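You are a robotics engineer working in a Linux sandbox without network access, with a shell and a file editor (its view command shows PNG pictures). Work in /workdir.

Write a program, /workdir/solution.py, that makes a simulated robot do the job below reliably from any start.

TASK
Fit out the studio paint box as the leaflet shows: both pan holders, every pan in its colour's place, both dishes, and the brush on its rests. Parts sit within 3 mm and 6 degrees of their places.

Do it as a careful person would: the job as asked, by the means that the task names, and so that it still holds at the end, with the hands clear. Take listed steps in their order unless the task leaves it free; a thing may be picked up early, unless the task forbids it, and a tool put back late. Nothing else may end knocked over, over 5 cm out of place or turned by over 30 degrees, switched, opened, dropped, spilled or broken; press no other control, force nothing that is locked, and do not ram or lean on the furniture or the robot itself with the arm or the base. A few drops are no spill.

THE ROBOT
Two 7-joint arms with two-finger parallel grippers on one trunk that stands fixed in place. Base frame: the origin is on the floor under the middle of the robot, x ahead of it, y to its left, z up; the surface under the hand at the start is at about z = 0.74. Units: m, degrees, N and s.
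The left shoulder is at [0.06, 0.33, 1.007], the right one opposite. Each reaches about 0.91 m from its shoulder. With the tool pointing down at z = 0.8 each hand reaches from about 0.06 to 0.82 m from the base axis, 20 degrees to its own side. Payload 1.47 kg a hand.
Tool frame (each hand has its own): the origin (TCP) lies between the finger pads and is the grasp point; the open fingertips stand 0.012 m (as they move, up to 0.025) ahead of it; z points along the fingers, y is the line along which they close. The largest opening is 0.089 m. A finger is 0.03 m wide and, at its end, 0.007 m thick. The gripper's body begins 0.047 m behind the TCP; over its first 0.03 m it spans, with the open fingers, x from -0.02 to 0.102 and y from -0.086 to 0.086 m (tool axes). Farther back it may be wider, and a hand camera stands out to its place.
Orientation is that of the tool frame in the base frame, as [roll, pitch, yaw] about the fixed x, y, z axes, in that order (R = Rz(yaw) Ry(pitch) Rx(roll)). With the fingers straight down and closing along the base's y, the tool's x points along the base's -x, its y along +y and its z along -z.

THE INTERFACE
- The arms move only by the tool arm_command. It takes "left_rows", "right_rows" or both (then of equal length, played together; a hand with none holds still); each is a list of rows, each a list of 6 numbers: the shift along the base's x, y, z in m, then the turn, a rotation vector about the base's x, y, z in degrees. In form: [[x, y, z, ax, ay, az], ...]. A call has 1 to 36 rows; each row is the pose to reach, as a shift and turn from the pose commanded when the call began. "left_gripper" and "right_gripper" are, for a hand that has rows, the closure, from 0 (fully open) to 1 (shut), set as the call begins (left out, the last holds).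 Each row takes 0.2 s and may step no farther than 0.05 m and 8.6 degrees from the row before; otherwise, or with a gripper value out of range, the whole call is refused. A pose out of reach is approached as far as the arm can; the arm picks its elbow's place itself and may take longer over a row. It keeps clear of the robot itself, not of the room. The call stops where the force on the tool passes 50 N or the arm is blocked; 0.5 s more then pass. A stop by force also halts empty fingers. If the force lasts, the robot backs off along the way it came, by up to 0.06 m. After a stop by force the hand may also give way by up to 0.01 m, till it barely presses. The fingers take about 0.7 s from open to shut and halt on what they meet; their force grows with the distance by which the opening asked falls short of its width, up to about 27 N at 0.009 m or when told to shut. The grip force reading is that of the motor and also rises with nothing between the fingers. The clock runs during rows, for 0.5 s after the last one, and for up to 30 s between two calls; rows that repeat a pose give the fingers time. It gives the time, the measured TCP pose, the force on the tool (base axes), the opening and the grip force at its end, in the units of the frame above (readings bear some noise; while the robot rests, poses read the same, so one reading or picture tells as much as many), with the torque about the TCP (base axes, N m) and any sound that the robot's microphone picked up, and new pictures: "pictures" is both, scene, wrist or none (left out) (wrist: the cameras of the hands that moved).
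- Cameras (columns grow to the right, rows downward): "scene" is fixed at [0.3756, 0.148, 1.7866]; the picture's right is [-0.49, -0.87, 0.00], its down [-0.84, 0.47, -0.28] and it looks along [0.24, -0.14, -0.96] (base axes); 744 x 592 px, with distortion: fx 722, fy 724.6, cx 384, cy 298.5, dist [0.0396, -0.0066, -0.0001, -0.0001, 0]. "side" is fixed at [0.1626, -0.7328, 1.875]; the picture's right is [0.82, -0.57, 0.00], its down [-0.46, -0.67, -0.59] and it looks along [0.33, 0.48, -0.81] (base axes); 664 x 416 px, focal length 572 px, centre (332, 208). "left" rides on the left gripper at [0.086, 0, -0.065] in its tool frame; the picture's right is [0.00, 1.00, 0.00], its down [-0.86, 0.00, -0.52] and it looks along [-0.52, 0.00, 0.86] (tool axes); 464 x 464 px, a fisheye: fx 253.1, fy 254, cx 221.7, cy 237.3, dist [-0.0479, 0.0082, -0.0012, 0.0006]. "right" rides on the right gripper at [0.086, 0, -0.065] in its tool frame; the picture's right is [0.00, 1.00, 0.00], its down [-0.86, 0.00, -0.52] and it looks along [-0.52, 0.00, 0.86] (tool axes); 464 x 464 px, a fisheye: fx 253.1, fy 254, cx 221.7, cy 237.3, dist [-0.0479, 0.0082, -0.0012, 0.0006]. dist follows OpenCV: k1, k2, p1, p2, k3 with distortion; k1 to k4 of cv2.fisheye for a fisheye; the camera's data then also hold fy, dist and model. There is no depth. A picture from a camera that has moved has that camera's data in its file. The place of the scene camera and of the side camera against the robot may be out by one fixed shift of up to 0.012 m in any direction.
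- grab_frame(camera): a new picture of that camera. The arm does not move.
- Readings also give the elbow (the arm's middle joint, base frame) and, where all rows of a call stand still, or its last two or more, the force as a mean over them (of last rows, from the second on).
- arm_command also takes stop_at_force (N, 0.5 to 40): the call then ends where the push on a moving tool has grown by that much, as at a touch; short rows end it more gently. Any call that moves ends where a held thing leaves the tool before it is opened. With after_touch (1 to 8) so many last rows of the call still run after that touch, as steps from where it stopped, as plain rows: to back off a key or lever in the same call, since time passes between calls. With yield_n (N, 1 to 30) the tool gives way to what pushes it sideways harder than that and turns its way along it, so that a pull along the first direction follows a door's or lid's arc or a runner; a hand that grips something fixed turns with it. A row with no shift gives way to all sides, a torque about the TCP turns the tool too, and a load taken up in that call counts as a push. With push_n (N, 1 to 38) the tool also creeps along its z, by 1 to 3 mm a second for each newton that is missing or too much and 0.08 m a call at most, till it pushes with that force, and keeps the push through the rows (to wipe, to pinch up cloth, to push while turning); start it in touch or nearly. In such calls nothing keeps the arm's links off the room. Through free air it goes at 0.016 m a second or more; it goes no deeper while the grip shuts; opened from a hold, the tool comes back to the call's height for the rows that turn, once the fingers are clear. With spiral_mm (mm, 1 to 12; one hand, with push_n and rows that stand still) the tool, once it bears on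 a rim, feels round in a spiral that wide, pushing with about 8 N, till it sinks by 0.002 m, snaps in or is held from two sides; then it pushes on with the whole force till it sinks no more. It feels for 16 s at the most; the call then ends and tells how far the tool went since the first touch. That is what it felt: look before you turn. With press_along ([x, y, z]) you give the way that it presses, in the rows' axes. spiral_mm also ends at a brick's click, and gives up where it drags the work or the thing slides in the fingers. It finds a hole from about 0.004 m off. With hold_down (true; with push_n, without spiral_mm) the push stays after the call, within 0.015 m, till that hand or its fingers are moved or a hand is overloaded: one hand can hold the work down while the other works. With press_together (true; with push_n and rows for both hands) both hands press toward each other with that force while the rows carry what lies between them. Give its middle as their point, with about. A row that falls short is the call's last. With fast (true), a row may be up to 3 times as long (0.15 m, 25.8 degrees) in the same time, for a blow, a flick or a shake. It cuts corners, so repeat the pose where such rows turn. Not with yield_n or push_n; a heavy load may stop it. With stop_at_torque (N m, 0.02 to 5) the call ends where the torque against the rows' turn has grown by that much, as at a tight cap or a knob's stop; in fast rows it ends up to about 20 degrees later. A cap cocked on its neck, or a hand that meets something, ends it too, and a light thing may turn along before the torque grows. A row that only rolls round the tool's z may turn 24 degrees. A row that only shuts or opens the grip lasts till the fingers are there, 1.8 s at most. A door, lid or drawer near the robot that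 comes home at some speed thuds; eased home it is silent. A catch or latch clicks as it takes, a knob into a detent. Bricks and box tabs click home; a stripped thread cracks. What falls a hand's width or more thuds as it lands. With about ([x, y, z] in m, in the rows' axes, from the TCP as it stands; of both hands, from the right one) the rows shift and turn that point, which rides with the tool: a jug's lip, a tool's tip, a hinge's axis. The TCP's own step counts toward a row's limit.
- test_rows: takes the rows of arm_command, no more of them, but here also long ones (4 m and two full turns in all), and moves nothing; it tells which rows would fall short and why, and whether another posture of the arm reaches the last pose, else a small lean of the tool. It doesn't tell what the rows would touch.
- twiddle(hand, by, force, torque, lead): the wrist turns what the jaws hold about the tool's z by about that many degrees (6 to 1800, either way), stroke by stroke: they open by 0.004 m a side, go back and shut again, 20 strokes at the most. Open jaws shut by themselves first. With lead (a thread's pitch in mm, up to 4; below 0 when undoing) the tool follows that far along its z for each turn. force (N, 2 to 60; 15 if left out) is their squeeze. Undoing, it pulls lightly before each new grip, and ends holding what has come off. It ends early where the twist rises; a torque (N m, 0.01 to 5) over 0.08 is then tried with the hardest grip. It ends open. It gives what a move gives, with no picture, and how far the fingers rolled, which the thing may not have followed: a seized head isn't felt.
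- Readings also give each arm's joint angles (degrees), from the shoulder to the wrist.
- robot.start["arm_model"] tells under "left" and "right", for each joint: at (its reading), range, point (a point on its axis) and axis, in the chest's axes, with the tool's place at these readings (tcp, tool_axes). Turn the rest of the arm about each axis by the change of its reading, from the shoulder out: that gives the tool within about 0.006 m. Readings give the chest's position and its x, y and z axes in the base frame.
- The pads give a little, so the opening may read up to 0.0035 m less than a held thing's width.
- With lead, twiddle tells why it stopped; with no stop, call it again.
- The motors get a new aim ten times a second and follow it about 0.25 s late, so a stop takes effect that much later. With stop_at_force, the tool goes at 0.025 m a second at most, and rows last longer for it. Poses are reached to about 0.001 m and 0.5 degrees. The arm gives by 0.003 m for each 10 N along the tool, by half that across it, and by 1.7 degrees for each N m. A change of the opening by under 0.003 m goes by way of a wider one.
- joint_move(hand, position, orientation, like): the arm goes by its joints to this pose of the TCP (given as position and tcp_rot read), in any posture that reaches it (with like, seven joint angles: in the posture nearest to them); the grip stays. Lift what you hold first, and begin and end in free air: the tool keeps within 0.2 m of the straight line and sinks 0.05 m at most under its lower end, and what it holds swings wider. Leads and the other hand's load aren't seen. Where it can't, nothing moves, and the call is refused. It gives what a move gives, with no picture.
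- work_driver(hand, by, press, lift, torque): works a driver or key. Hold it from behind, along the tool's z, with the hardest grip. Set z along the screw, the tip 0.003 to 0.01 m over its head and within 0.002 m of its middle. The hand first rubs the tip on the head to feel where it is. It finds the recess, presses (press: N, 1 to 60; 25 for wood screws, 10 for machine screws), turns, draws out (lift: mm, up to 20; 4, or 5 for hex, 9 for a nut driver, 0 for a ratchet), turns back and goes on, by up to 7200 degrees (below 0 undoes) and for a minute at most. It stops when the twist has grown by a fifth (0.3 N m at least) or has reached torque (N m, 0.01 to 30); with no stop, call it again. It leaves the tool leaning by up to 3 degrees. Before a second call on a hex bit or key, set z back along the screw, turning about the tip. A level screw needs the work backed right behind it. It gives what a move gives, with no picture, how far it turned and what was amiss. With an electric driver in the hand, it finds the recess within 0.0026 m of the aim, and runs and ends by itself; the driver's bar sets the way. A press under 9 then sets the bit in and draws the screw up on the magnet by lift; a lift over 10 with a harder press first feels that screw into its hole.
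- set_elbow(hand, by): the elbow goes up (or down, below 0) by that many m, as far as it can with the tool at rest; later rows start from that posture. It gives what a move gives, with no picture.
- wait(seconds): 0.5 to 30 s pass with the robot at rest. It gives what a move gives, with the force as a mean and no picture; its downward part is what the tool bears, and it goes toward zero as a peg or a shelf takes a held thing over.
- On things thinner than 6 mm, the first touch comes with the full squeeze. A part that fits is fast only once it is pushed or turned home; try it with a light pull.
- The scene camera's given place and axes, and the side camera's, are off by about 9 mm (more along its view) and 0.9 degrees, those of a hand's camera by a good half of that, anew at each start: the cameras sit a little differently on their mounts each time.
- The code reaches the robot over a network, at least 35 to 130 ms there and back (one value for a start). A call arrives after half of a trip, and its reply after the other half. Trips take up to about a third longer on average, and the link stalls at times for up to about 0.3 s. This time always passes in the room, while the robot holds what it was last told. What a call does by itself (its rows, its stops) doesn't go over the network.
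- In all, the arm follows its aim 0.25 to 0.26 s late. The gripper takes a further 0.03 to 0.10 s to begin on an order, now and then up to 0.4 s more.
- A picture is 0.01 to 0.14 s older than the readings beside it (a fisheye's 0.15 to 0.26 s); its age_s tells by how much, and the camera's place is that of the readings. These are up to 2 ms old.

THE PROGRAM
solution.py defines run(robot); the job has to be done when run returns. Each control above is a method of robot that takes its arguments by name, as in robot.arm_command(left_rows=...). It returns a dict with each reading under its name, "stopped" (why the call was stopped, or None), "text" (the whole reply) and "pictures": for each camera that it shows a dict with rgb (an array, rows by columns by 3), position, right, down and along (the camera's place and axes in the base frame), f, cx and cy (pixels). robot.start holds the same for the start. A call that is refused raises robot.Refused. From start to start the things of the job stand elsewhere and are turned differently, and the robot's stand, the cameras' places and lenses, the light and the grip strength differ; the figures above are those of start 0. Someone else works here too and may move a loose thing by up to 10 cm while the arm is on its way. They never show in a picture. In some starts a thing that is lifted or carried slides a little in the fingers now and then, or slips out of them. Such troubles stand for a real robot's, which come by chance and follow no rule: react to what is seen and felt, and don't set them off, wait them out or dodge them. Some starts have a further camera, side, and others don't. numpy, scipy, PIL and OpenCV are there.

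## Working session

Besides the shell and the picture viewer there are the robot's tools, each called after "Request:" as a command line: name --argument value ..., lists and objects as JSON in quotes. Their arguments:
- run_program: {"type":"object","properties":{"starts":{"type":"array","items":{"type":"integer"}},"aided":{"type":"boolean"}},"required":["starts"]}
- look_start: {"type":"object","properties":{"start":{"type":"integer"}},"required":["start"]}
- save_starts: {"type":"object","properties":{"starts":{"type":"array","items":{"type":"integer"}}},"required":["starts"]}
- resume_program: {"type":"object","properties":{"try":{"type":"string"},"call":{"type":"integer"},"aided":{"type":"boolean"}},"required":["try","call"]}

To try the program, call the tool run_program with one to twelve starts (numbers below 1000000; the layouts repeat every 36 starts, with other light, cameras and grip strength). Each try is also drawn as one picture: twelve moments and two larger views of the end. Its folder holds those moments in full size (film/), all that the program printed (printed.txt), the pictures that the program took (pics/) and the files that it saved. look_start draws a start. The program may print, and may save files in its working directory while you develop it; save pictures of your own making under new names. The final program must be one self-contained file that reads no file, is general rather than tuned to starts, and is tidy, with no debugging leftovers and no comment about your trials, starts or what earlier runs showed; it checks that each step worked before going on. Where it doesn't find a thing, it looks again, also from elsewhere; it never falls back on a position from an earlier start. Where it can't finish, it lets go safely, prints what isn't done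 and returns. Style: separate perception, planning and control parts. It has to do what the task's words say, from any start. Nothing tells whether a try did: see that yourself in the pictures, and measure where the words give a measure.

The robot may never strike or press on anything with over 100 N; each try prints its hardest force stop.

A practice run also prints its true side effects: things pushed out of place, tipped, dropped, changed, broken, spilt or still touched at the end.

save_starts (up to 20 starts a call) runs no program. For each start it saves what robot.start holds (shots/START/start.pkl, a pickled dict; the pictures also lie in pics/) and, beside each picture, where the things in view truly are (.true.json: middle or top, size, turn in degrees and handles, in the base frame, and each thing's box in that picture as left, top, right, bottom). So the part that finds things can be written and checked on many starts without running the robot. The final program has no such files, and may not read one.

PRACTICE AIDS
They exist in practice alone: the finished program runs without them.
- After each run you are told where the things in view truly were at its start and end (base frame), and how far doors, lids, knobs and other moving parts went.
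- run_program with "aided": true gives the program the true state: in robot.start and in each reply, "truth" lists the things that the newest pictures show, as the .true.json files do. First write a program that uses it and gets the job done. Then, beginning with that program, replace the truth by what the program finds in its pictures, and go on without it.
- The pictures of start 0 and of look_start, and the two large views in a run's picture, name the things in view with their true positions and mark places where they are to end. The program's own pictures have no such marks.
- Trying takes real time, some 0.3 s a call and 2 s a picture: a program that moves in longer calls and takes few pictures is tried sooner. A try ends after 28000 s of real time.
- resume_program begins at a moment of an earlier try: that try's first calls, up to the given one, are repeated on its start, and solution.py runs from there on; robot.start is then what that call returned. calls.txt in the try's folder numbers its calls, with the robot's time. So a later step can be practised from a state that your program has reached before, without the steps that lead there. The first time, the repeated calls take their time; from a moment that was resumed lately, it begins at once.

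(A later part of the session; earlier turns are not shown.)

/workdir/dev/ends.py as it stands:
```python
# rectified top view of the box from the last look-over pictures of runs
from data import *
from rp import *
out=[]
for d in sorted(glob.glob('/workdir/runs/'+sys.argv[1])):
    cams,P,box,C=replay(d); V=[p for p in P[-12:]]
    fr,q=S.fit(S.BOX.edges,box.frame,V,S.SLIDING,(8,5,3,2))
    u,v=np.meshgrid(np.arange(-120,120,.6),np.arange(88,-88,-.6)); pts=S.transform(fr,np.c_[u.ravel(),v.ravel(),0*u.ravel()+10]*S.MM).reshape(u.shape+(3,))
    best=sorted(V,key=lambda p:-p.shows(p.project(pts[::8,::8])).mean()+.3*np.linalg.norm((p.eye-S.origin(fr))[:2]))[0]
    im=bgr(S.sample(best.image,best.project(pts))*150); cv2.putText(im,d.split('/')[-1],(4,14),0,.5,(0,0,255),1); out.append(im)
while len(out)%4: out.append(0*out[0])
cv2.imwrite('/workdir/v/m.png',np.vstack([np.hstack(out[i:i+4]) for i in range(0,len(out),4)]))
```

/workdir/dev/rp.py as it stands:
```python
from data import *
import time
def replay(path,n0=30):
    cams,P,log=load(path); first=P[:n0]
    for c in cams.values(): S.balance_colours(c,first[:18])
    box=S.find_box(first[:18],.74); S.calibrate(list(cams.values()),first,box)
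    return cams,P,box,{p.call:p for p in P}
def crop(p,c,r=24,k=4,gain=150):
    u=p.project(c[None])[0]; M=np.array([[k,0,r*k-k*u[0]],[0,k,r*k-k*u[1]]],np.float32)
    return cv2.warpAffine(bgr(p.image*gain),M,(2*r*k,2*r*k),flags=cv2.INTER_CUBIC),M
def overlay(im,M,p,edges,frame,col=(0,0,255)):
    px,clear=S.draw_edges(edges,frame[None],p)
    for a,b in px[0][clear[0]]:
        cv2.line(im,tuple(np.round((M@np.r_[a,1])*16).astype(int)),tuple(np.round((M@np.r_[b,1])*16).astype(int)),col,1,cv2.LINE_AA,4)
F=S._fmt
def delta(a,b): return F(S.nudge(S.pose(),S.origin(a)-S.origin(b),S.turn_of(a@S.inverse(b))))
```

Request:
run_program --starts '[98,99,100,101,106,108,109,110,111,112]'

```text
start 98: the program ran to its end; ended at 1053 s after 358 calls; force stops 0; side effects: none; picture: runs/031_start98/film.png
truly, at the start (base frame, m): studio paint box middle [0.62, -0.05, 0.755], turned 95.0 degrees; full pan holder middle [0.678, 0.212, 0.77], turned -90.0 degrees; yellow full pan middle [0.866, 0.221, 0.745], turned 48.0 degrees; orange full pan middle [0.473, 0.1, 0.745], turned -149.0 degrees; red full pan middle [0.408, 0.174, 0.745], turned 113.0 degrees; pink full pan middle [0.525, 0.331, 0.753], turned 47.0 degrees; purple full pan middle [0.668, 0.337, 0.75], turned -39.0 degrees; blue full pan middle [0.439, -0.083, 0.745], turned 119.0 degrees; green full pan middle [0.632, 0.114, 0.754], turned 14.0 degrees; half pan holder middle [0.74, 0.212, 0.77], turned -90.0 degrees; cream half pan middle [0.673, -0.424, 0.754], turned -178.0 degrees; gold half pan middle [0.63, -0.314, 0.754], turned -23.0 degrees; brown half pan middle [0.571, -0.261, 0.754], turned -14.0 degrees; green half pan middle [0.355, -0.29, 0.745], turned -103.0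 degrees; teal half pan middle [0.845, -0.303, 0.745], turned -126.0 degrees; blue half pan middle [0.569, -0.463, 0.745], turned 154.0 degrees
truly, at the end (base frame, m): studio paint box middle [0.621, -0.051, 0.755], turned 95.0 degrees; full pan holder middle [0.566, -0.056, 0.765], turned -85.0 degrees; yellow full pan middle [0.573, -0.136, 0.763], turned 95.0 degrees; orange full pan middle [0.571, -0.109, 0.763], turned 95.0 degrees; red full pan middle [0.568, -0.083, 0.763], turned 95.0 degrees; pink full pan middle [0.566, -0.056, 0.763], turned -86.0 degrees; purple full pan middle [0.563, -0.03, 0.763], turned -85.0 degrees; blue full pan middle [0.561, -0.004, 0.763], turned -85.0 degrees; green full pan middle [0.559, 0.023, 0.763], turned -85.0 degrees; half pan holder middle [0.617, -0.052, 0.765], turned -85.0 degrees; cream half pan middle [0.624, -0.133, 0.763], turned 95.0 degrees; gold half pan middle [0.622, -0.11, 0.763], turned 95.0 degrees; brown half pan middle [0.62, -0.087, 0.763], turned 95.0 degrees; green half pan middle [0.618, -0.064, 0.763], turned -85.0 degrees; teal half pan middle [0.616, -0.041, 0.763], turned -85.0 degrees; blue half pan middle [0.614, -0.018, 0.763], turned -85.0 degrees
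Setback: the half pan is not where it was seen.
The paint box is fitted out.
calls 359 real 1454s cpu 102s

start 99: the program ran to its end; ended at 669 s after 254 calls; force stops 0; side effects: none; picture: runs/031_start99/film.png
truly, at the start (base frame, m): studio paint box middle [0.546, -0.013, 0.755], turned 4.0 degrees; full pan holder middle [0.678, 0.262, 0.77], turned -90.0 degrees; yellow full pan middle [0.836, 0.309, 0.745], turned 5.0 degrees; orange full pan middle [0.622, 0.265, 0.754], turned -150.0 degrees; red full pan middle [0.559, 0.264, 0.754], turned 137.0 degrees; pink full pan middle [0.45, 0.147, 0.745], turned -103.0 degrees; purple full pan middle [0.468, 0.364, 0.745], turned -73.0 degrees; blue full pan middle [0.427, 0.444, 0.745], turned -64.0 degrees; green full pan middle [0.601, 0.356, 0.754], turned -60.0 degrees; half pan holder middle [0.74, 0.262, 0.77], turned -90.0 degrees; cream half pan middle [0.721, -0.187, 0.754], turned -53.0 degrees; gold half pan middle [0.462, -0.211, 0.745], turned -119.0 degrees; brown half pan middle [0.39, -0.336, 0.745], turned -66.0 degrees; green half pan middle [0.559, -0.218, 0.754], turned -168.0 degrees; teal half pan middle [0.641, -0.336, 0.754], turned -168.0 degrees; blue half pan middle [0.624, -0.292, 0.754], turned 167.0 degrees
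truly, at the end (base frame, m): studio paint box middle [0.545, -0.013, 0.755], turned 4.0 degrees; full pan holder middle [0.541, 0.042, 0.765], turned 4.0 degrees; yellow full pan middle [0.462, 0.036, 0.763], turned 4.0 degrees; orange full pan middle [0.489, 0.038, 0.763], turned -175.0 degrees; red full pan middle [0.515, 0.04, 0.763], turned -176.0 degrees; pink full pan middle [0.541, 0.042, 0.763], turned 5.0 degrees; purple full pan middle [0.567, 0.044, 0.763], turned 4.0 degrees; blue full pan middle [0.594, 0.047, 0.763], turned 4.0 degrees; green full pan middle [0.62, 0.049, 0.763], turned 4.0 degrees; half pan holder middle [0.545, -0.008, 0.765], turned 5.0 degrees; cream half pan middle [0.465, -0.015, 0.763], turned 5.0 degrees; gold half pan middle [0.488, -0.013, 0.763], turned -175.0 degrees; brown half pan middle [0.511, -0.012, 0.763], turned 5.0 degrees; green half pan middle [0.534, -0.009, 0.763], turned -175.0 degrees; teal half pan middle [0.556, -0.007, 0.763], turned -175.0 degrees; blue half pan middle [0.58, -0.005, 0.763], turned -176.0 degrees
The paint box is fitted out.
calls 255 real 1048s cpu 72s

start 100: the program ran to its end; ended at 865 s after 309 calls; force stops 0; side effects: none; picture: runs/031_start100/film.png
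truly, at the start (base frame, m): studio paint box middle [0.53, -0.034, 0.755], turned 7.0 degrees; full pan holder middle [0.678, 0.262, 0.77], turned -90.0 degrees; yellow full pan middle [0.703, 0.114, 0.745], turned -75.0 degrees; orange full pan middle [0.655, 0.392, 0.745], turned 86.0 degrees; red full pan middle [0.842, 0.267, 0.745], turned -109.0 degrees; pink full pan middle [0.549, 0.281, 0.754], turned 91.0 degrees; purple full pan middle [0.598, 0.166, 0.754], turned 163.0 degrees; blue full pan middle [0.548, 0.435, 0.745], turned -16.0 degrees; green full pan middle [0.615, 0.323, 0.754], turned 74.0 degrees; half pan holder middle [0.74, 0.262, 0.77], turned -90.0 degrees; cream half pan middle [0.584, -0.212, 0.754], turned 137.0 degrees; gold half pan middle [0.699, 0.02, 0.745], turned 86.0 degrees; brown half pan middle [0.434, -0.232, 0.745], turned -23.0 degrees; green half pan middle [0.741, -0.179, 0.754], turned -165.0 degrees; teal half pan middle [0.807, -0.321, 0.745], turned -178.0 degrees; blue half pan middle [0.538, -0.209, 0.754], turned 1.0 degrees
truly, at the end (base frame, m): studio paint box middle [0.53, -0.033, 0.755], turned 7.0 degrees; full pan holder middle [0.523, 0.022, 0.765], turned 7.0 degrees; yellow full pan middle [0.445, 0.013, 0.763], turned 6.0 degrees; orange full pan middle [0.471, 0.016, 0.763], turned 7.0 degrees; red full pan middle [0.498, 0.019, 0.763], turned -173.0 degrees; pink full pan middle [0.524, 0.022, 0.763], turned -173.0 degrees; purple full pan middle [0.55, 0.025, 0.763], turned -173.0 degrees; blue full pan middle [0.576, 0.029, 0.763], turned 7.0 degrees; green full pan middle [0.602, 0.031, 0.763], turned -174.0 degrees; half pan holder middle [0.53, -0.028, 0.765], turned 7.0 degrees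; cream half pan middle [0.449, -0.037, 0.763], turned -173.0 degrees; gold half pan middle [0.473, -0.035, 0.763], turned 7.0 degrees; brown half pan middle [0.496, -0.032, 0.763], turned 7.0 degrees; green half pan middle [0.518, -0.029, 0.763], turned -173.0 degrees; teal half pan middle [0.541, -0.026, 0.763], turned -174.0 degrees; blue half pan middle [0.564, -0.024, 0.763], turned 6.0 degrees
Setback: the half pan is not where it was seen.
The paint box is fitted out.
calls 310 real 1262s cpu 108s

start 101: the program ran to its end; ended at 1302 s after 458 calls; force stops 0; side effects: none; picture: runs/031_start101/film.png
truly, at the start (base frame, m): studio paint box middle [0.57, -0.05, 0.755], turned -90.0 degrees; full pan holder middle [0.677, 0.212, 0.77], turned -90.0 degrees; yellow full pan middle [0.546, 0.108, 0.754], turned -17.0 degrees; orange full pan middle [0.658, 0.372, 0.745], turned 34.0 degrees; red full pan middle [0.743, 0.082, 0.749], turned -97.0 degrees; pink full pan middle [0.573, 0.178, 0.754], turned -160.0 degrees; purple full pan middle [0.457, 0.356, 0.745], turned 59.0 degrees; blue full pan middle [0.414, 0.227, 0.745], turned 15.0 degrees; green full pan middle [0.645, 0.143, 0.754], turned 82.0 degrees; half pan holder middle [0.74, 0.212, 0.77], turned -90.0 degrees; cream half pan middle [0.512, -0.335, 0.745], turned -80.0 degrees; gold half pan middle [0.705, 0.035, 0.745], turned 112.0 degrees; brown half pan middle [0.599, -0.456, 0.745], turned -79.0 degrees; green half pan middle [0.473, -0.267, 0.745], turned 90.0 degrees; teal half pan middle [0.57, -0.251, 0.754], turned 114.0 degrees; blue half pan middle [0.709, -0.159, 0.745], turned -54.0 degrees
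truly, at the end (base frame, m): studio paint box middle [0.57, -0.05, 0.755], turned -90.0 degrees; full pan holder middle [0.626, -0.05, 0.765], turned -90.0 degrees; yellow full pan middle [0.626, 0.029, 0.763], turned -90.0 degrees; orange full pan middle [0.626, 0.002, 0.763], turned -90.0 degrees; red full pan middle [0.626, -0.024, 0.763], turned -90.0 degrees; pink full pan middle [0.626, -0.05, 0.763], turned 89.0 degrees; purple full pan middle [0.625, -0.076, 0.763], turned -90.0 degrees; blue full pan middle [0.625, -0.103, 0.763], turned 90.0 degrees; green full pan middle [0.626, -0.13, 0.763], turned 90.0 degrees; half pan holder middle [0.575, -0.05, 0.765], turned -90.0 degrees; cream half pan middle [0.574, 0.031, 0.763], turned -90.0 degrees; gold half pan middle [0.575, 0.007, 0.763], turned 90.0 degrees; brown half pan middle [0.575, -0.016, 0.763], turned 90.0 degrees; green half pan middle [0.575, -0.038, 0.763], turned -90.0 degrees; teal half pan middle [0.575, -0.061, 0.763], turned -90.0 degrees; blue half pan middle [0.575, -0.085, 0.763], turned 90.0 degrees
Setback: the full pan is not where it was seen.
Setback: the left hand stopped short (stopped in row 9 (left hand): the held thing left the tool; the commanded pose is now the measured one).
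Setback: the right hand stopped short (stopped in row 19 (right hand): the held thing left the tool; the commanded pose is now the measured one).
Setback: no way was found to fill half pan 7.
The paint box is fitted out.
calls 459 real 1731s cpu 237s

start 106: the program ran to its end; ended at 1247 s after 440 calls; force stops 0; side effects: none; picture: runs/031_start106/film.png
truly, at the start (base frame, m): studio paint box middle [0.567, -0.109, 0.755], turned -179.0 degrees; full pan holder middle [0.728, 0.162, 0.77], turned -90.0 degrees; yellow full pan middle [0.725, -0.088, 0.745], turned 50.0 degrees; orange full pan middle [0.486, 0.283, 0.745], turned 148.0 degrees; red full pan middle [0.784, 0.002, 0.745], turned -43.0 degrees; pink full pan middle [0.585, 0.025, 0.745], turned -6.0 degrees; purple full pan middle [0.472, 0.084, 0.745], turned 1.0 degrees; blue full pan middle [0.63, 0.213, 0.754], turned -164.0 degrees; green full pan middle [0.568, 0.083, 0.751], turned 114.0 degrees; half pan holder middle [0.79, 0.162, 0.77], turned -90.0 degrees; cream half pan middle [0.435, -0.226, 0.745], turned 53.0 degrees; gold half pan middle [0.639, -0.519, 0.745], turned -15.0 degrees; brown half pan middle [0.462, -0.466, 0.745], turned -143.0 degrees; green half pan middle [0.84, -0.343, 0.745], turned 129.0 degrees; teal half pan middle [0.481, -0.237, 0.745], turned -180.0 degrees; blue half pan middle [0.468, -0.38, 0.745], turned -159.0 degrees
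truly, at the end (base frame, m): studio paint box middle [0.566, -0.109, 0.755], turned -179.0 degrees; full pan holder middle [0.568, -0.165, 0.765], turned -179.0 degrees; yellow full pan middle [0.647, -0.163, 0.763], turned 1.0 degrees; orange full pan middle [0.621, -0.163, 0.763], turned 1.0 degrees; red full pan middle [0.595, -0.164, 0.763], turned 1.0 degrees; pink full pan middle [0.568, -0.165, 0.763], turned 1.0 degrees; purple full pan middle [0.541, -0.166, 0.763], turned 1.0 degrees; blue full pan middle [0.515, -0.166, 0.763], turned -179.0 degrees; green full pan middle [0.489, -0.166, 0.763], turned 1.0 degrees; half pan holder middle [0.567, -0.114, 0.765], turned 1.0 degrees; cream half pan middle [0.648, -0.112, 0.763], turned 1.0 degrees; gold half pan middle [0.625, -0.112, 0.763], turned -179.0 degrees; brown half pan middle [0.601, -0.113, 0.763], turned -179.0 degrees; green half pan middle [0.579, -0.114, 0.763], turned -179.0 degrees; teal half pan middle [0.555, -0.114, 0.763], turned -179.0 degrees; blue half pan middle [0.532, -0.114, 0.763], turned -179.0 degrees
Setback: the full pan is not where it was seen.
Setback: the right hand stopped short (stopped in row 9 (right hand): the held thing left the tool; the commanded pose is now the measured one).
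The paint box is fitted out.
calls 441 real 1597s cpu 146s

start 108: the program ran to its end; ended at 939 s after 335 calls; force stops 0; side effects: none; picture: runs/031_start108/film.png
truly, at the start (base frame, m): studio paint box middle [0.571, -0.046, 0.755], turned -93.0 degrees; full pan holder middle [0.728, 0.212, 0.77], turned -90.0 degrees; yellow full pan middle [0.866, 0.236, 0.745], turned -59.0 degrees; orange full pan middle [0.498, 0.241, 0.745], turned -38.0 degrees; red full pan middle [0.698, -0.073, 0.745], turned -17.0 degrees; pink full pan middle [0.678, 0.176, 0.754], turned 105.0 degrees; purple full pan middle [0.741, 0.387, 0.745], turned -47.0 degrees; blue full pan middle [0.497, 0.382, 0.745], turned -136.0 degrees; green full pan middle [0.532, 0.305, 0.745], turned -59.0 degrees; half pan holder middle [0.79, 0.212, 0.77], turned -90.0 degrees; cream half pan middle [0.737, -0.411, 0.754], turned 92.0 degrees; gold half pan middle [0.768, -0.091, 0.745], turned -87.0 degrees; brown half pan middle [0.739, 0.033, 0.745], turned 18.0 degrees; green half pan middle [0.727, -0.206, 0.754], turned -19.0 degrees; teal half pan middle [0.558, -0.216, 0.749], turned 118.0 degrees; blue half pan middle [0.696, -0.457, 0.745], turned -144.0 degrees
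truly, at the end (base frame, m): studio paint box middle [0.571, -0.045, 0.755], turned -92.0 degrees; full pan holder middle [0.627, -0.047, 0.765], turned -92.0 degrees; yellow full pan middle [0.63, 0.031, 0.763], turned -93.0 degrees; orange full pan middle [0.629, 0.005, 0.763], turned -92.0 degrees; red full pan middle [0.628, -0.021, 0.763], turned 88.0 degrees; pink full pan middle [0.627, -0.047, 0.763], turned 88.0 degrees; purple full pan middle [0.626, -0.074, 0.763], turned -92.0 degrees; blue full pan middle [0.625, -0.1, 0.763], turned 88.0 degrees; green full pan middle [0.623, -0.127, 0.763], turned -92.0 degrees; half pan holder middle [0.576, -0.046, 0.765], turned 87.0 degrees; cream half pan middle [0.58, 0.035, 0.763], turned -92.0 degrees; gold half pan middle [0.578, 0.012, 0.763], turned -93.0 degrees; brown half pan middle [0.578, -0.011, 0.763], turned -93.0 degrees; green half pan middle [0.577, -0.035, 0.763], turned 88.0 degrees; teal half pan middle [0.576, -0.057, 0.763], turned 87.0 degrees; blue half pan middle [0.575, -0.081, 0.763], turned -93.0 degrees
The paint box is fitted out.
calls 336 real 1318s cpu 87s

start 109: the program ran to its end; ended at 953 s after 363 calls; force stops 0; side effects: none; picture: runs/031_start109/film.png
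truly, at the start (base frame, m): studio paint box middle [0.462, 0.038, 0.755], turned 177.0 degrees; full pan holder middle [0.678, 0.312, 0.77], turned -90.0 degrees; yellow full pan middle [0.751, 0.086, 0.745], turned -17.0 degrees; orange full pan middle [0.612, 0.467, 0.745], turned 121.0 degrees; red full pan middle [0.388, 0.179, 0.745], turned -118.0 degrees; pink full pan middle [0.672, 0.172, 0.745], turned 33.0 degrees; purple full pan middle [0.745, 0.166, 0.745], turned 70.0 degrees; blue full pan middle [0.452, 0.478, 0.745], turned -152.0 degrees; green full pan middle [0.675, 0.06, 0.745], turned -69.0 degrees; half pan holder middle [0.74, 0.312, 0.77], turned -90.0 degrees; cream half pan middle [0.53, -0.229, 0.754], turned -57.0 degrees; gold half pan middle [0.676, -0.145, 0.754], turned 91.0 degrees; brown half pan middle [0.639, -0.32, 0.754], turned 155.0 degrees; green half pan middle [0.479, -0.14, 0.745], turned 11.0 degrees; teal half pan middle [0.687, -0.256, 0.754], turned 142.0 degrees; blue half pan middle [0.709, -0.315, 0.754], turned -44.0 degrees
truly, at the end (base frame, m): studio paint box middle [0.462, 0.038, 0.755], turned 177.0 degrees; full pan holder middle [0.459, -0.018, 0.765], turned -3.0 degrees; yellow full pan middle [0.538, -0.023, 0.763], turned -4.0 degrees; orange full pan middle [0.512, -0.021, 0.763], turned 176.0 degrees; red full pan middle [0.485, -0.02, 0.763], turned -3.0 degrees; pink full pan middle [0.459, -0.018, 0.763], turned -3.0 degrees; purple full pan middle [0.432, -0.017, 0.763], turned -3.0 degrees; blue full pan middle [0.406, -0.015, 0.763], turned 176.0 degrees; green full pan middle [0.38, -0.014, 0.763], turned -4.0 degrees; half pan holder middle [0.462, 0.034, 0.765], turned -3.0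 degrees; cream half pan middle [0.543, 0.029, 0.763], turned -3.0 degrees; gold half pan middle [0.52, 0.031, 0.763], turned 177.0 degrees; brown half pan middle [0.497, 0.032, 0.763], turned 177.0 degrees; green half pan middle [0.474, 0.033, 0.763], turned -3.0 degrees; teal half pan middle [0.451, 0.034, 0.763], turned 177.0 degrees; blue half pan middle [0.428, 0.036, 0.763], turned -4.0 degrees
Setback: no way was found to fill dish 1.
The paint box is fitted out.
calls 364 real 1402s cpu 95s

start 110: the program ran to its end; ended at 796 s after 292 calls; force stops 0; side effects: none; picture: runs/031_start110/film.png
truly, at the start (base frame, m): studio paint box middle [0.522, -0.073, 0.755], turned -174.0 degrees; full pan holder middle [0.678, 0.162, 0.77], turned -90.0 degrees; yellow full pan middle [0.726, -0.078, 0.745], turned 170.0 degrees; orange full pan middle [0.603, 0.112, 0.754], turned -95.0 degrees; red full pan middle [0.533, 0.373, 0.745], turned -35.0 degrees; pink full pan middle [0.589, 0.347, 0.745], turned 42.0 degrees; purple full pan middle [0.531, 0.243, 0.754], turned 162.0 degrees; blue full pan middle [0.8, 0.201, 0.745], turned -174.0 degrees; green full pan middle [0.383, 0.108, 0.745], turned -27.0 degrees; half pan holder middle [0.74, 0.162, 0.77], turned -90.0 degrees; cream half pan middle [0.557, -0.36, 0.754], turned -90.0 degrees; gold half pan middle [0.708, -0.222, 0.745], turned -44.0 degrees; brown half pan middle [0.408, -0.233, 0.745], turned 104.0 degrees; green half pan middle [0.701, -0.13, 0.745], turned 153.0 degrees; teal half pan middle [0.527, -0.195, 0.745], turned 147.0 degrees; blue half pan middle [0.642, -0.231, 0.745], turned -79.0 degrees
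truly, at the end (base frame, m): studio paint box middle [0.522, -0.073, 0.755], turned -174.0 degrees; full pan holder middle [0.528, -0.129, 0.765], turned 6.0 degrees; yellow full pan middle [0.607, -0.121, 0.763], turned -174.0 degrees; orange full pan middle [0.581, -0.124, 0.763], turned -174.0 degrees; red full pan middle [0.555, -0.126, 0.763], turned 5.0 degrees; pink full pan middle [0.528, -0.129, 0.763], turned 6.0 degrees; purple full pan middle [0.502, -0.131, 0.763], turned -174.0 degrees; blue full pan middle [0.475, -0.133, 0.763], turned -174.0 degrees; green full pan middle [0.449, -0.136, 0.763], turned -175.0 degrees; half pan holder middle [0.523, -0.078, 0.765], turned 6.0 degrees; cream half pan middle [0.604, -0.07, 0.763], turned 6.0 degrees; gold half pan middle [0.581, -0.072, 0.763], turned 6.0 degrees; brown half pan middle [0.558, -0.074, 0.763], turned 6.0 degrees; green half pan middle [0.535, -0.077, 0.763], turned -174.0 degrees; teal half pan middle [0.512, -0.079, 0.763], turned -174.0 degrees; blue half pan middle [0.489, -0.082, 0.763], turned 5.0 degrees
Setback: the full pan is not where it was seen.
The paint box is fitted out.
calls 293 real 1257s cpu 101s

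start 111: the program ran to its end; ended at 889 s after 319 calls; force stops 0; side effects: none; picture: runs/031_start111/film.png
truly, at the start (base frame, m): studio paint box middle [0.57, 0.0, 0.755], turned -90.0 degrees; full pan holder middle [0.678, 0.262, 0.77], turned -90.0 degrees; yellow full pan middle [0.624, 0.368, 0.754], turned -23.0 degrees; orange full pan middle [0.61, 0.132, 0.749], turned 95.0 degrees; red full pan middle [0.398, 0.198, 0.745], turned 177.0 degrees; pink full pan middle [0.345, 0.362, 0.745], turned -9.0 degrees; purple full pan middle [0.719, 0.104, 0.745], turned 91.0 degrees; blue full pan middle [0.397, 0.273, 0.745], turned 32.0 degrees; green full pan middle [0.64, 0.319, 0.754], turned -167.0 degrees; half pan holder middle [0.74, 0.262, 0.77], turned -90.0 degrees; cream half pan middle [0.692, -0.04, 0.745], turned -148.0 degrees; gold half pan middle [0.44, -0.167, 0.745], turned -87.0 degrees; brown half pan middle [0.745, -0.025, 0.745], turned 115.0 degrees; green half pan middle [0.835, -0.309, 0.745], turned -114.0 degrees; teal half pan middle [0.735, -0.171, 0.754], turned 158.0 degrees; blue half pan middle [0.499, -0.37, 0.745], turned 73.0 degrees
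truly, at the end (base frame, m): studio paint box middle [0.57, 0.0, 0.755], turned -90.0 degrees; full pan holder middle [0.626, 0.0, 0.765], turned -90.0 degrees; yellow full pan middle [0.626, 0.079, 0.763], turned -90.0 degrees; orange full pan middle [0.626, 0.052, 0.763], turned 90.0 degrees; red full pan middle [0.626, 0.026, 0.763], turned 90.0 degrees; pink full pan middle [0.626, -0.001, 0.763], turned -90.0 degrees; purple full pan middle [0.626, -0.027, 0.763], turned 90.0 degrees; blue full pan middle [0.626, -0.054, 0.763], turned -90.0 degrees; green full pan middle [0.625, -0.08, 0.763], turned 90.0 degrees; half pan holder middle [0.575, 0.0, 0.765], turned -90.0 degrees; cream half pan middle [0.575, 0.081, 0.763], turned -90.0 degrees; gold half pan middle [0.575, 0.058, 0.763], turned -90.0 degrees; brown half pan middle [0.575, 0.035, 0.763], turned 90.0 degrees; green half pan middle [0.575, 0.011, 0.763], turned -90.0 degrees; teal half pan middle [0.575, -0.012, 0.763], turned -90.0 degrees; blue half pan middle [0.575, -0.035, 0.763], turned -90.0 degrees
Setback: the full pan is not where it was seen.
The paint box is fitted out.
calls 320 real 1323s cpu 109s

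start 112: the program ran to its end; ended at 1376 s after 467 calls; force stops 0; side effects: none; picture: runs/031_start112/film.png
truly, at the start (base frame, m): studio paint box middle [0.469, -0.078, 0.755], turned -178.0 degrees; full pan holder middle [0.728, 0.212, 0.77], turned -90.0 degrees; yellow full pan middle [0.731, 0.357, 0.745], turned -88.0 degrees; orange full pan middle [0.69, 0.313, 0.754], turned 160.0 degrees; red full pan middle [0.922, 0.228, 0.745], turned -131.0 degrees; pink full pan middle [0.671, 0.172, 0.754], turned 1.0 degrees; purple full pan middle [0.652, 0.099, 0.754], turned 79.0 degrees; blue full pan middle [0.776, -0.041, 0.745], turned -47.0 degrees; green full pan middle [0.607, 0.372, 0.745], turned -176.0 degrees; half pan holder middle [0.79, 0.212, 0.77], turned -90.0 degrees; cream half pan middle [0.491, -0.245, 0.745], turned 58.0 degrees; gold half pan middle [0.743, -0.185, 0.748], turned -90.0 degrees; brown half pan middle [0.738, -0.14, 0.745], turned 117.0 degrees; green half pan middle [0.446, -0.461, 0.745], turned 22.0 degrees; teal half pan middle [0.79, -0.235, 0.754], turned 33.0 degrees; blue half pan middle [0.666, -0.246, 0.754], turned -114.0 degrees
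truly, at the end (base frame, m): studio paint box middle [0.469, -0.082, 0.755], turned -178.0 degrees; full pan holder middle [0.471, -0.138, 0.765], turned 2.0 degrees; yellow full pan middle [0.551, -0.137, 0.763], turned 2.0 degrees; orange full pan middle [0.524, -0.137, 0.763], turned -178.0 degrees; red full pan middle [0.498, -0.138, 0.763], turned -179.0 degrees; pink full pan middle [0.471, -0.138, 0.763], turned 2.0 degrees; purple full pan middle [0.445, -0.14, 0.763], turned -179.0 degrees; blue full pan middle [0.418, -0.14, 0.763], turned -178.0 degrees; green full pan middle [0.392, -0.141, 0.763], turned -178.0 degrees; half pan holder middle [0.47, -0.088, 0.765], turned -178.0 degrees; cream half pan middle [0.551, -0.086, 0.763], turned 2.0 degrees; gold half pan middle [0.528, -0.086, 0.763], turned 2.0 degrees; brown half pan middle [0.505, -0.087, 0.763], turned -178.0 degrees; green half pan middle [0.481, -0.088, 0.763], turned 1.0 degrees; teal half pan middle [0.459, -0.087, 0.763], turned 2.0 degrees; blue half pan middle [0.436, -0.088, 0.763], turned -179.0 degrees
Setback: the hand met something on its way down to the full pan.
Setback: the fingers do not hold the half pan as they should.
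Setback: the fingers do not hold the full pan as they should.
The paint box is fitted out.
calls 468 real 1805s cpu 202s
```

```bash
cd /workdir; for s in 109 101 112; do echo == $s; grep -v ' paint \| pockets \| held \| tint \| proud \| insert \| track ' runs/031_start$s/log.txt | grep -v '^   ' | grep -v 'confirm .* True' | grep -B4 -A7 'PRINT Set' | cut -c1-175; done; cd dev; timeout 500 python ends.py '031_*'
```

```text
== 109
255 again <dish 853.2,-281.8,751.3 y-2 l0 q0.68> <dish 853.1,-282.3,751.9 y2 l0 q0.26>
255 carry right <dish 370.7,-119.5,751.2 y-3 l0 q0.72> -> dish 2 w54/68 lean0 cost0.25 tip[-0.  0. -1.]
267 again <brush 731.7,-211.8,760.8 y-90 l0 q0.86> <brush 731.7,-210.9,760.7 y-90 l0 q0.87>
267 carry right <brush 731.7,-210.9,760.7 y-90 l0 q0.87> -> brush w10/24 lean0 cost0.29 tip[ 0.  0. -4.]
275 PRINT Setback: no way was found to fill dish 1.
324 box box [0.5 0.3 0.0|0.0 0.0 -0.1] 0.66
324 scene 
328 again <dish 911.3,-303.3,751.2 y1 l0 q0.69> <dish 911.1,-303.8,751.6 y-4 l0 q0.77>
328 carry right <dish 911.1,-303.8,751.6 y-4 l0 q0.77> -> aside[370.0 -120.0 752.0|0.0 0.0 -45.3] w5/19 lean38 cost5.21 tip[-17.6  21.    3.8]
341 again <dish 370.8,-119.8,751.7 y-45 l0 q0.77> <dish 372.4,-120.7,751.0 y-7 l0 q0.73>
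341 carry right <dish 372.4,-120.7,751.0 y-7 l0 q0.73> -> dish 1 w54/68 lean0 cost0.23 tip[-0. -0. -1.]
362 box box [0.4 0.8 0.0|0.0 0.0 -0.1] 0.75
== 101
103 again <full pan 742.4,81.9,748.5 y-97 l90 q0.84> <full pan 742.5,82.0,748.5 y-97 l90 q0.56>
103 carry right <full pan 742.5,82.0,748.5 y-97 l90 q0.56> -> aside[400.0 0.0 749.2|23.5 -23.5 87.7] w30/47 lean38 cost4.68 tip[-9.   0.   1.5]
115 again <full pan 401.2,0.0,749.5 y90 l30 q0.56> <full pan 401.4,0.4,744.0 y81 l0 q0.89>
115 carry left <full pan 401.4,0.4,744.0 y81 l0 q0.89> -> full pan 3 w30/44 lean0 cost0.12 tip[-3.  0.  0.]
117 PRINT Setback: the full pan is not where it was seen.
138 box box [-0.4 -0.1 0.0|0.0 0.0 0.2] 0.80
138 scene 
138 carry right <full pan 397.4,-96.3,744.0 y75 l0 q0.91> -> full pan 3 w30/44 lean0 cost0.11 tip[ 3. -0.  0.]
146 carry left <full pan 572.9,178.4,753.0 y18 l0 q0.93> -> full pan 4 w30/44 lean0 cost0.16 tip[-3. -0.  0.]
155 carry left <full pan 456.9,356.7,744.0 y59 l0 q0.96> -> full pan 5 w30/44 lean0 cost0.23 tip[-3. -0.  0.]
181 box box [-0.7 -1.0 0.0|0.0 0.0 0.2] 0.82
181 scene 
--
318 again <half pan 400.4,0.6,789.8 y90 l15 q0.89> <full pan 389.8,-11.1,744.0 y59 l0 q0.06>
318 carry right <half pan 500.4,-444.5,744.0 y176 l0 q0.89> -> aside[400.0 0.0 745.2|0.0 0.0 -89.8] w16/30 lean6 cost0.34 tip[ 3.  -0.   1.5]
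330 again <half pan 400.0,-0.1,744.0 y-90 l0 q0.89> <half pan 400.9,-0.3,744.0 y90 l0 q0.93>
330 carry right <half pan 400.9,-0.3,744.0 y90 l0 q0.93> -> half pan 8 w19/33 lean0 cost0.11 tip[-3. -0.  0.]
338 PRINT Setback: no way was found to fill half pan 7.
386 box box [-0.5 -0.5 0.0|0.0 0.0 -0.1] 0.83
386 scene 
389 again <half pan 251.3,-25.8,747.0 y-44 l90 q0.65> <half pan 251.9,-26.1,747.9 y-24 l90 q0.56>
389 carry right <half pan 251.9,-26.1,747.9 y-24 l90 q0.56> -> aside[400.0 0.0 748.5|-23.6 23.5 88.0] w19/33 lean30 cost2.55 tip[-0.  0.  0.]
402 again <half pan 400.1,-0.2,746.8 y90 l30 q0.56> <half pan 400.9,-2.3,744.0 y89 l0 q0.78>
402 carry right <half pan 400.9,-2.3,744.0 y89 l0 q0.78> -> half pan 7 w19/33 lean18 cost1.55 tip[ 9.  -0.   1.5]
413 again <dish 730.3,-92.6,750.4 y-16 l0 q0.72> <dish 730.5,-92.5,750.6 y-11 l0 q0.71>
== 112
131 carry left <full pan 652.1,99.7,753.2 y78 l0 q0.92> -> full pan 5 w30/44 lean0 cost0.40 tip[3. 0. 0.]
139 carry right <full pan 776.1,-40.9,744.2 y134 l0 q0.94> -> aside[400.0 90.0 749.1|0.3 -23.3 -176.8] w19/33 lean18 cost0.80 tip[-3. -0.  0.]
151 again <full pan 401.4,90.9,751.5 y-178 l15 q0.94> <full pan 402.7,88.7,744.2 y-1 l0 q0.95>
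151 carry right <full pan 402.7,88.7,744.2 y-1 l0 q0.95> -> full pan 6 w30/44 lean0 cost0.24 tip[ 3. -0.  0.]
153 PRINT Setback: the hand met something on its way down to the full pan.
175 box box [-0.6 1.0 0.0|0.0 0.0 0.1] 0.97
175 scene 
175 carry left <full pan 423.0,76.9,744.2 y166 l0 q0.91> -> aside[490.0 90.0 745.4|-0.0 -0.0 -178.3] w30/44 lean0 cost0.14 tip[-6.  0.  0.]
187 again <full pan 490.1,91.1,744.4 y-178 l0 q0.91> <full pan 491.3,91.2,744.2 y1 l0 q0.93>
187 carry right <full pan 491.3,91.2,744.2 y1 l0 q0.93> -> full pan 3 w30/44 lean0 cost0.67 tip[ 0. -0.  0.]
196 scrub [0.1 0.5 -4.1|-0.1 0.1 0.0]
197 scrub [-0.3 0.0 -3.4|-0.1 0.0 -0.1]
--
229 again <half pan 743.4,-184.6,747.2 y90 l90 q0.66> <half pan 743.1,-184.8,747.2 y90 l90 q0.61>
229 carry right <half pan 743.1,-184.8,747.2 y90 l90 q0.61> -> aside[430.0 90.0 748.7|-0.4 30.0 1.7] w19/36 lean32 cost5.18 tip[ 6. -0.  3.]
240 again <half pan 429.5,90.9,748.8 y2 l30 q0.61> <half pan 425.1,92.5,744.2 y8 l0 q0.89>
240 carry left <half pan 425.1,92.5,744.2 y8 l0 q0.89> -> half pan 2 w19/33 lean0 cost0.28 tip[ 3. -0.  0.]
244 PRINT Setback: the fingers do not hold the half pan as they should.
266 box box [0.4 -0.2 0.0|0.0 0.0 -0.0] 0.87
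266 confirm full pan 4 False 5 [3.2 0.4 0.0|0.0 0.0 0.5] 0.55
266 scene 
269 confirm full pan 4 False 3 [1.0 0.6 0.0|0.0 0.0 -0.0] 0.51
269 again <full pan 466.6,-134.4,765.6 y2 l19 q0.50> <full pan 466.0,-134.9,765.4 y2 l20 q0.87>
269 carry right <full pan 466.0,-134.9,765.4 y2 l20 q0.87> -> aside[340.0 90.0 745.4|0.0 0.0 1.5] w30/44 lean14 cost0.55 tip[ 0.  -0.   1.5]
272 PRINT Setback: the fingers do not hold the full pan as they should.
294 box box [0.8 -3.4 0.0|0.0 0.0 -0.2] 0.87
294 scene 
297 confirm full pan 4 False 3 [0.9 1.4 0.0|0.0 0.0 6.6] 0.59
297 again <full pan 468.5,-138.9,765.8 y9 l20 q0.50> <full pan 468.8,-139.4,765.4 y8 l15 q0.88>
297 carry right <full pan 468.8,-139.4,765.4 y8 l15 q0.88> -> aside[340.0 90.0 745.4|0.0 0.0 1.5] w30/44 lean21 cost1.74 tip[12. -0. -0.]
307 again <full pan 340.7,90.1,750.4 y2 l0 q0.88> <full pan 340.5,90.4,744.2 y1 l0 q0.86>
307 carry right <full pan 340.5,90.4,744.2 y1 l0 q0.86> -> full pan 4 w30/44 lean0 cost1.93 tip[ 0. -0.  0.]
```

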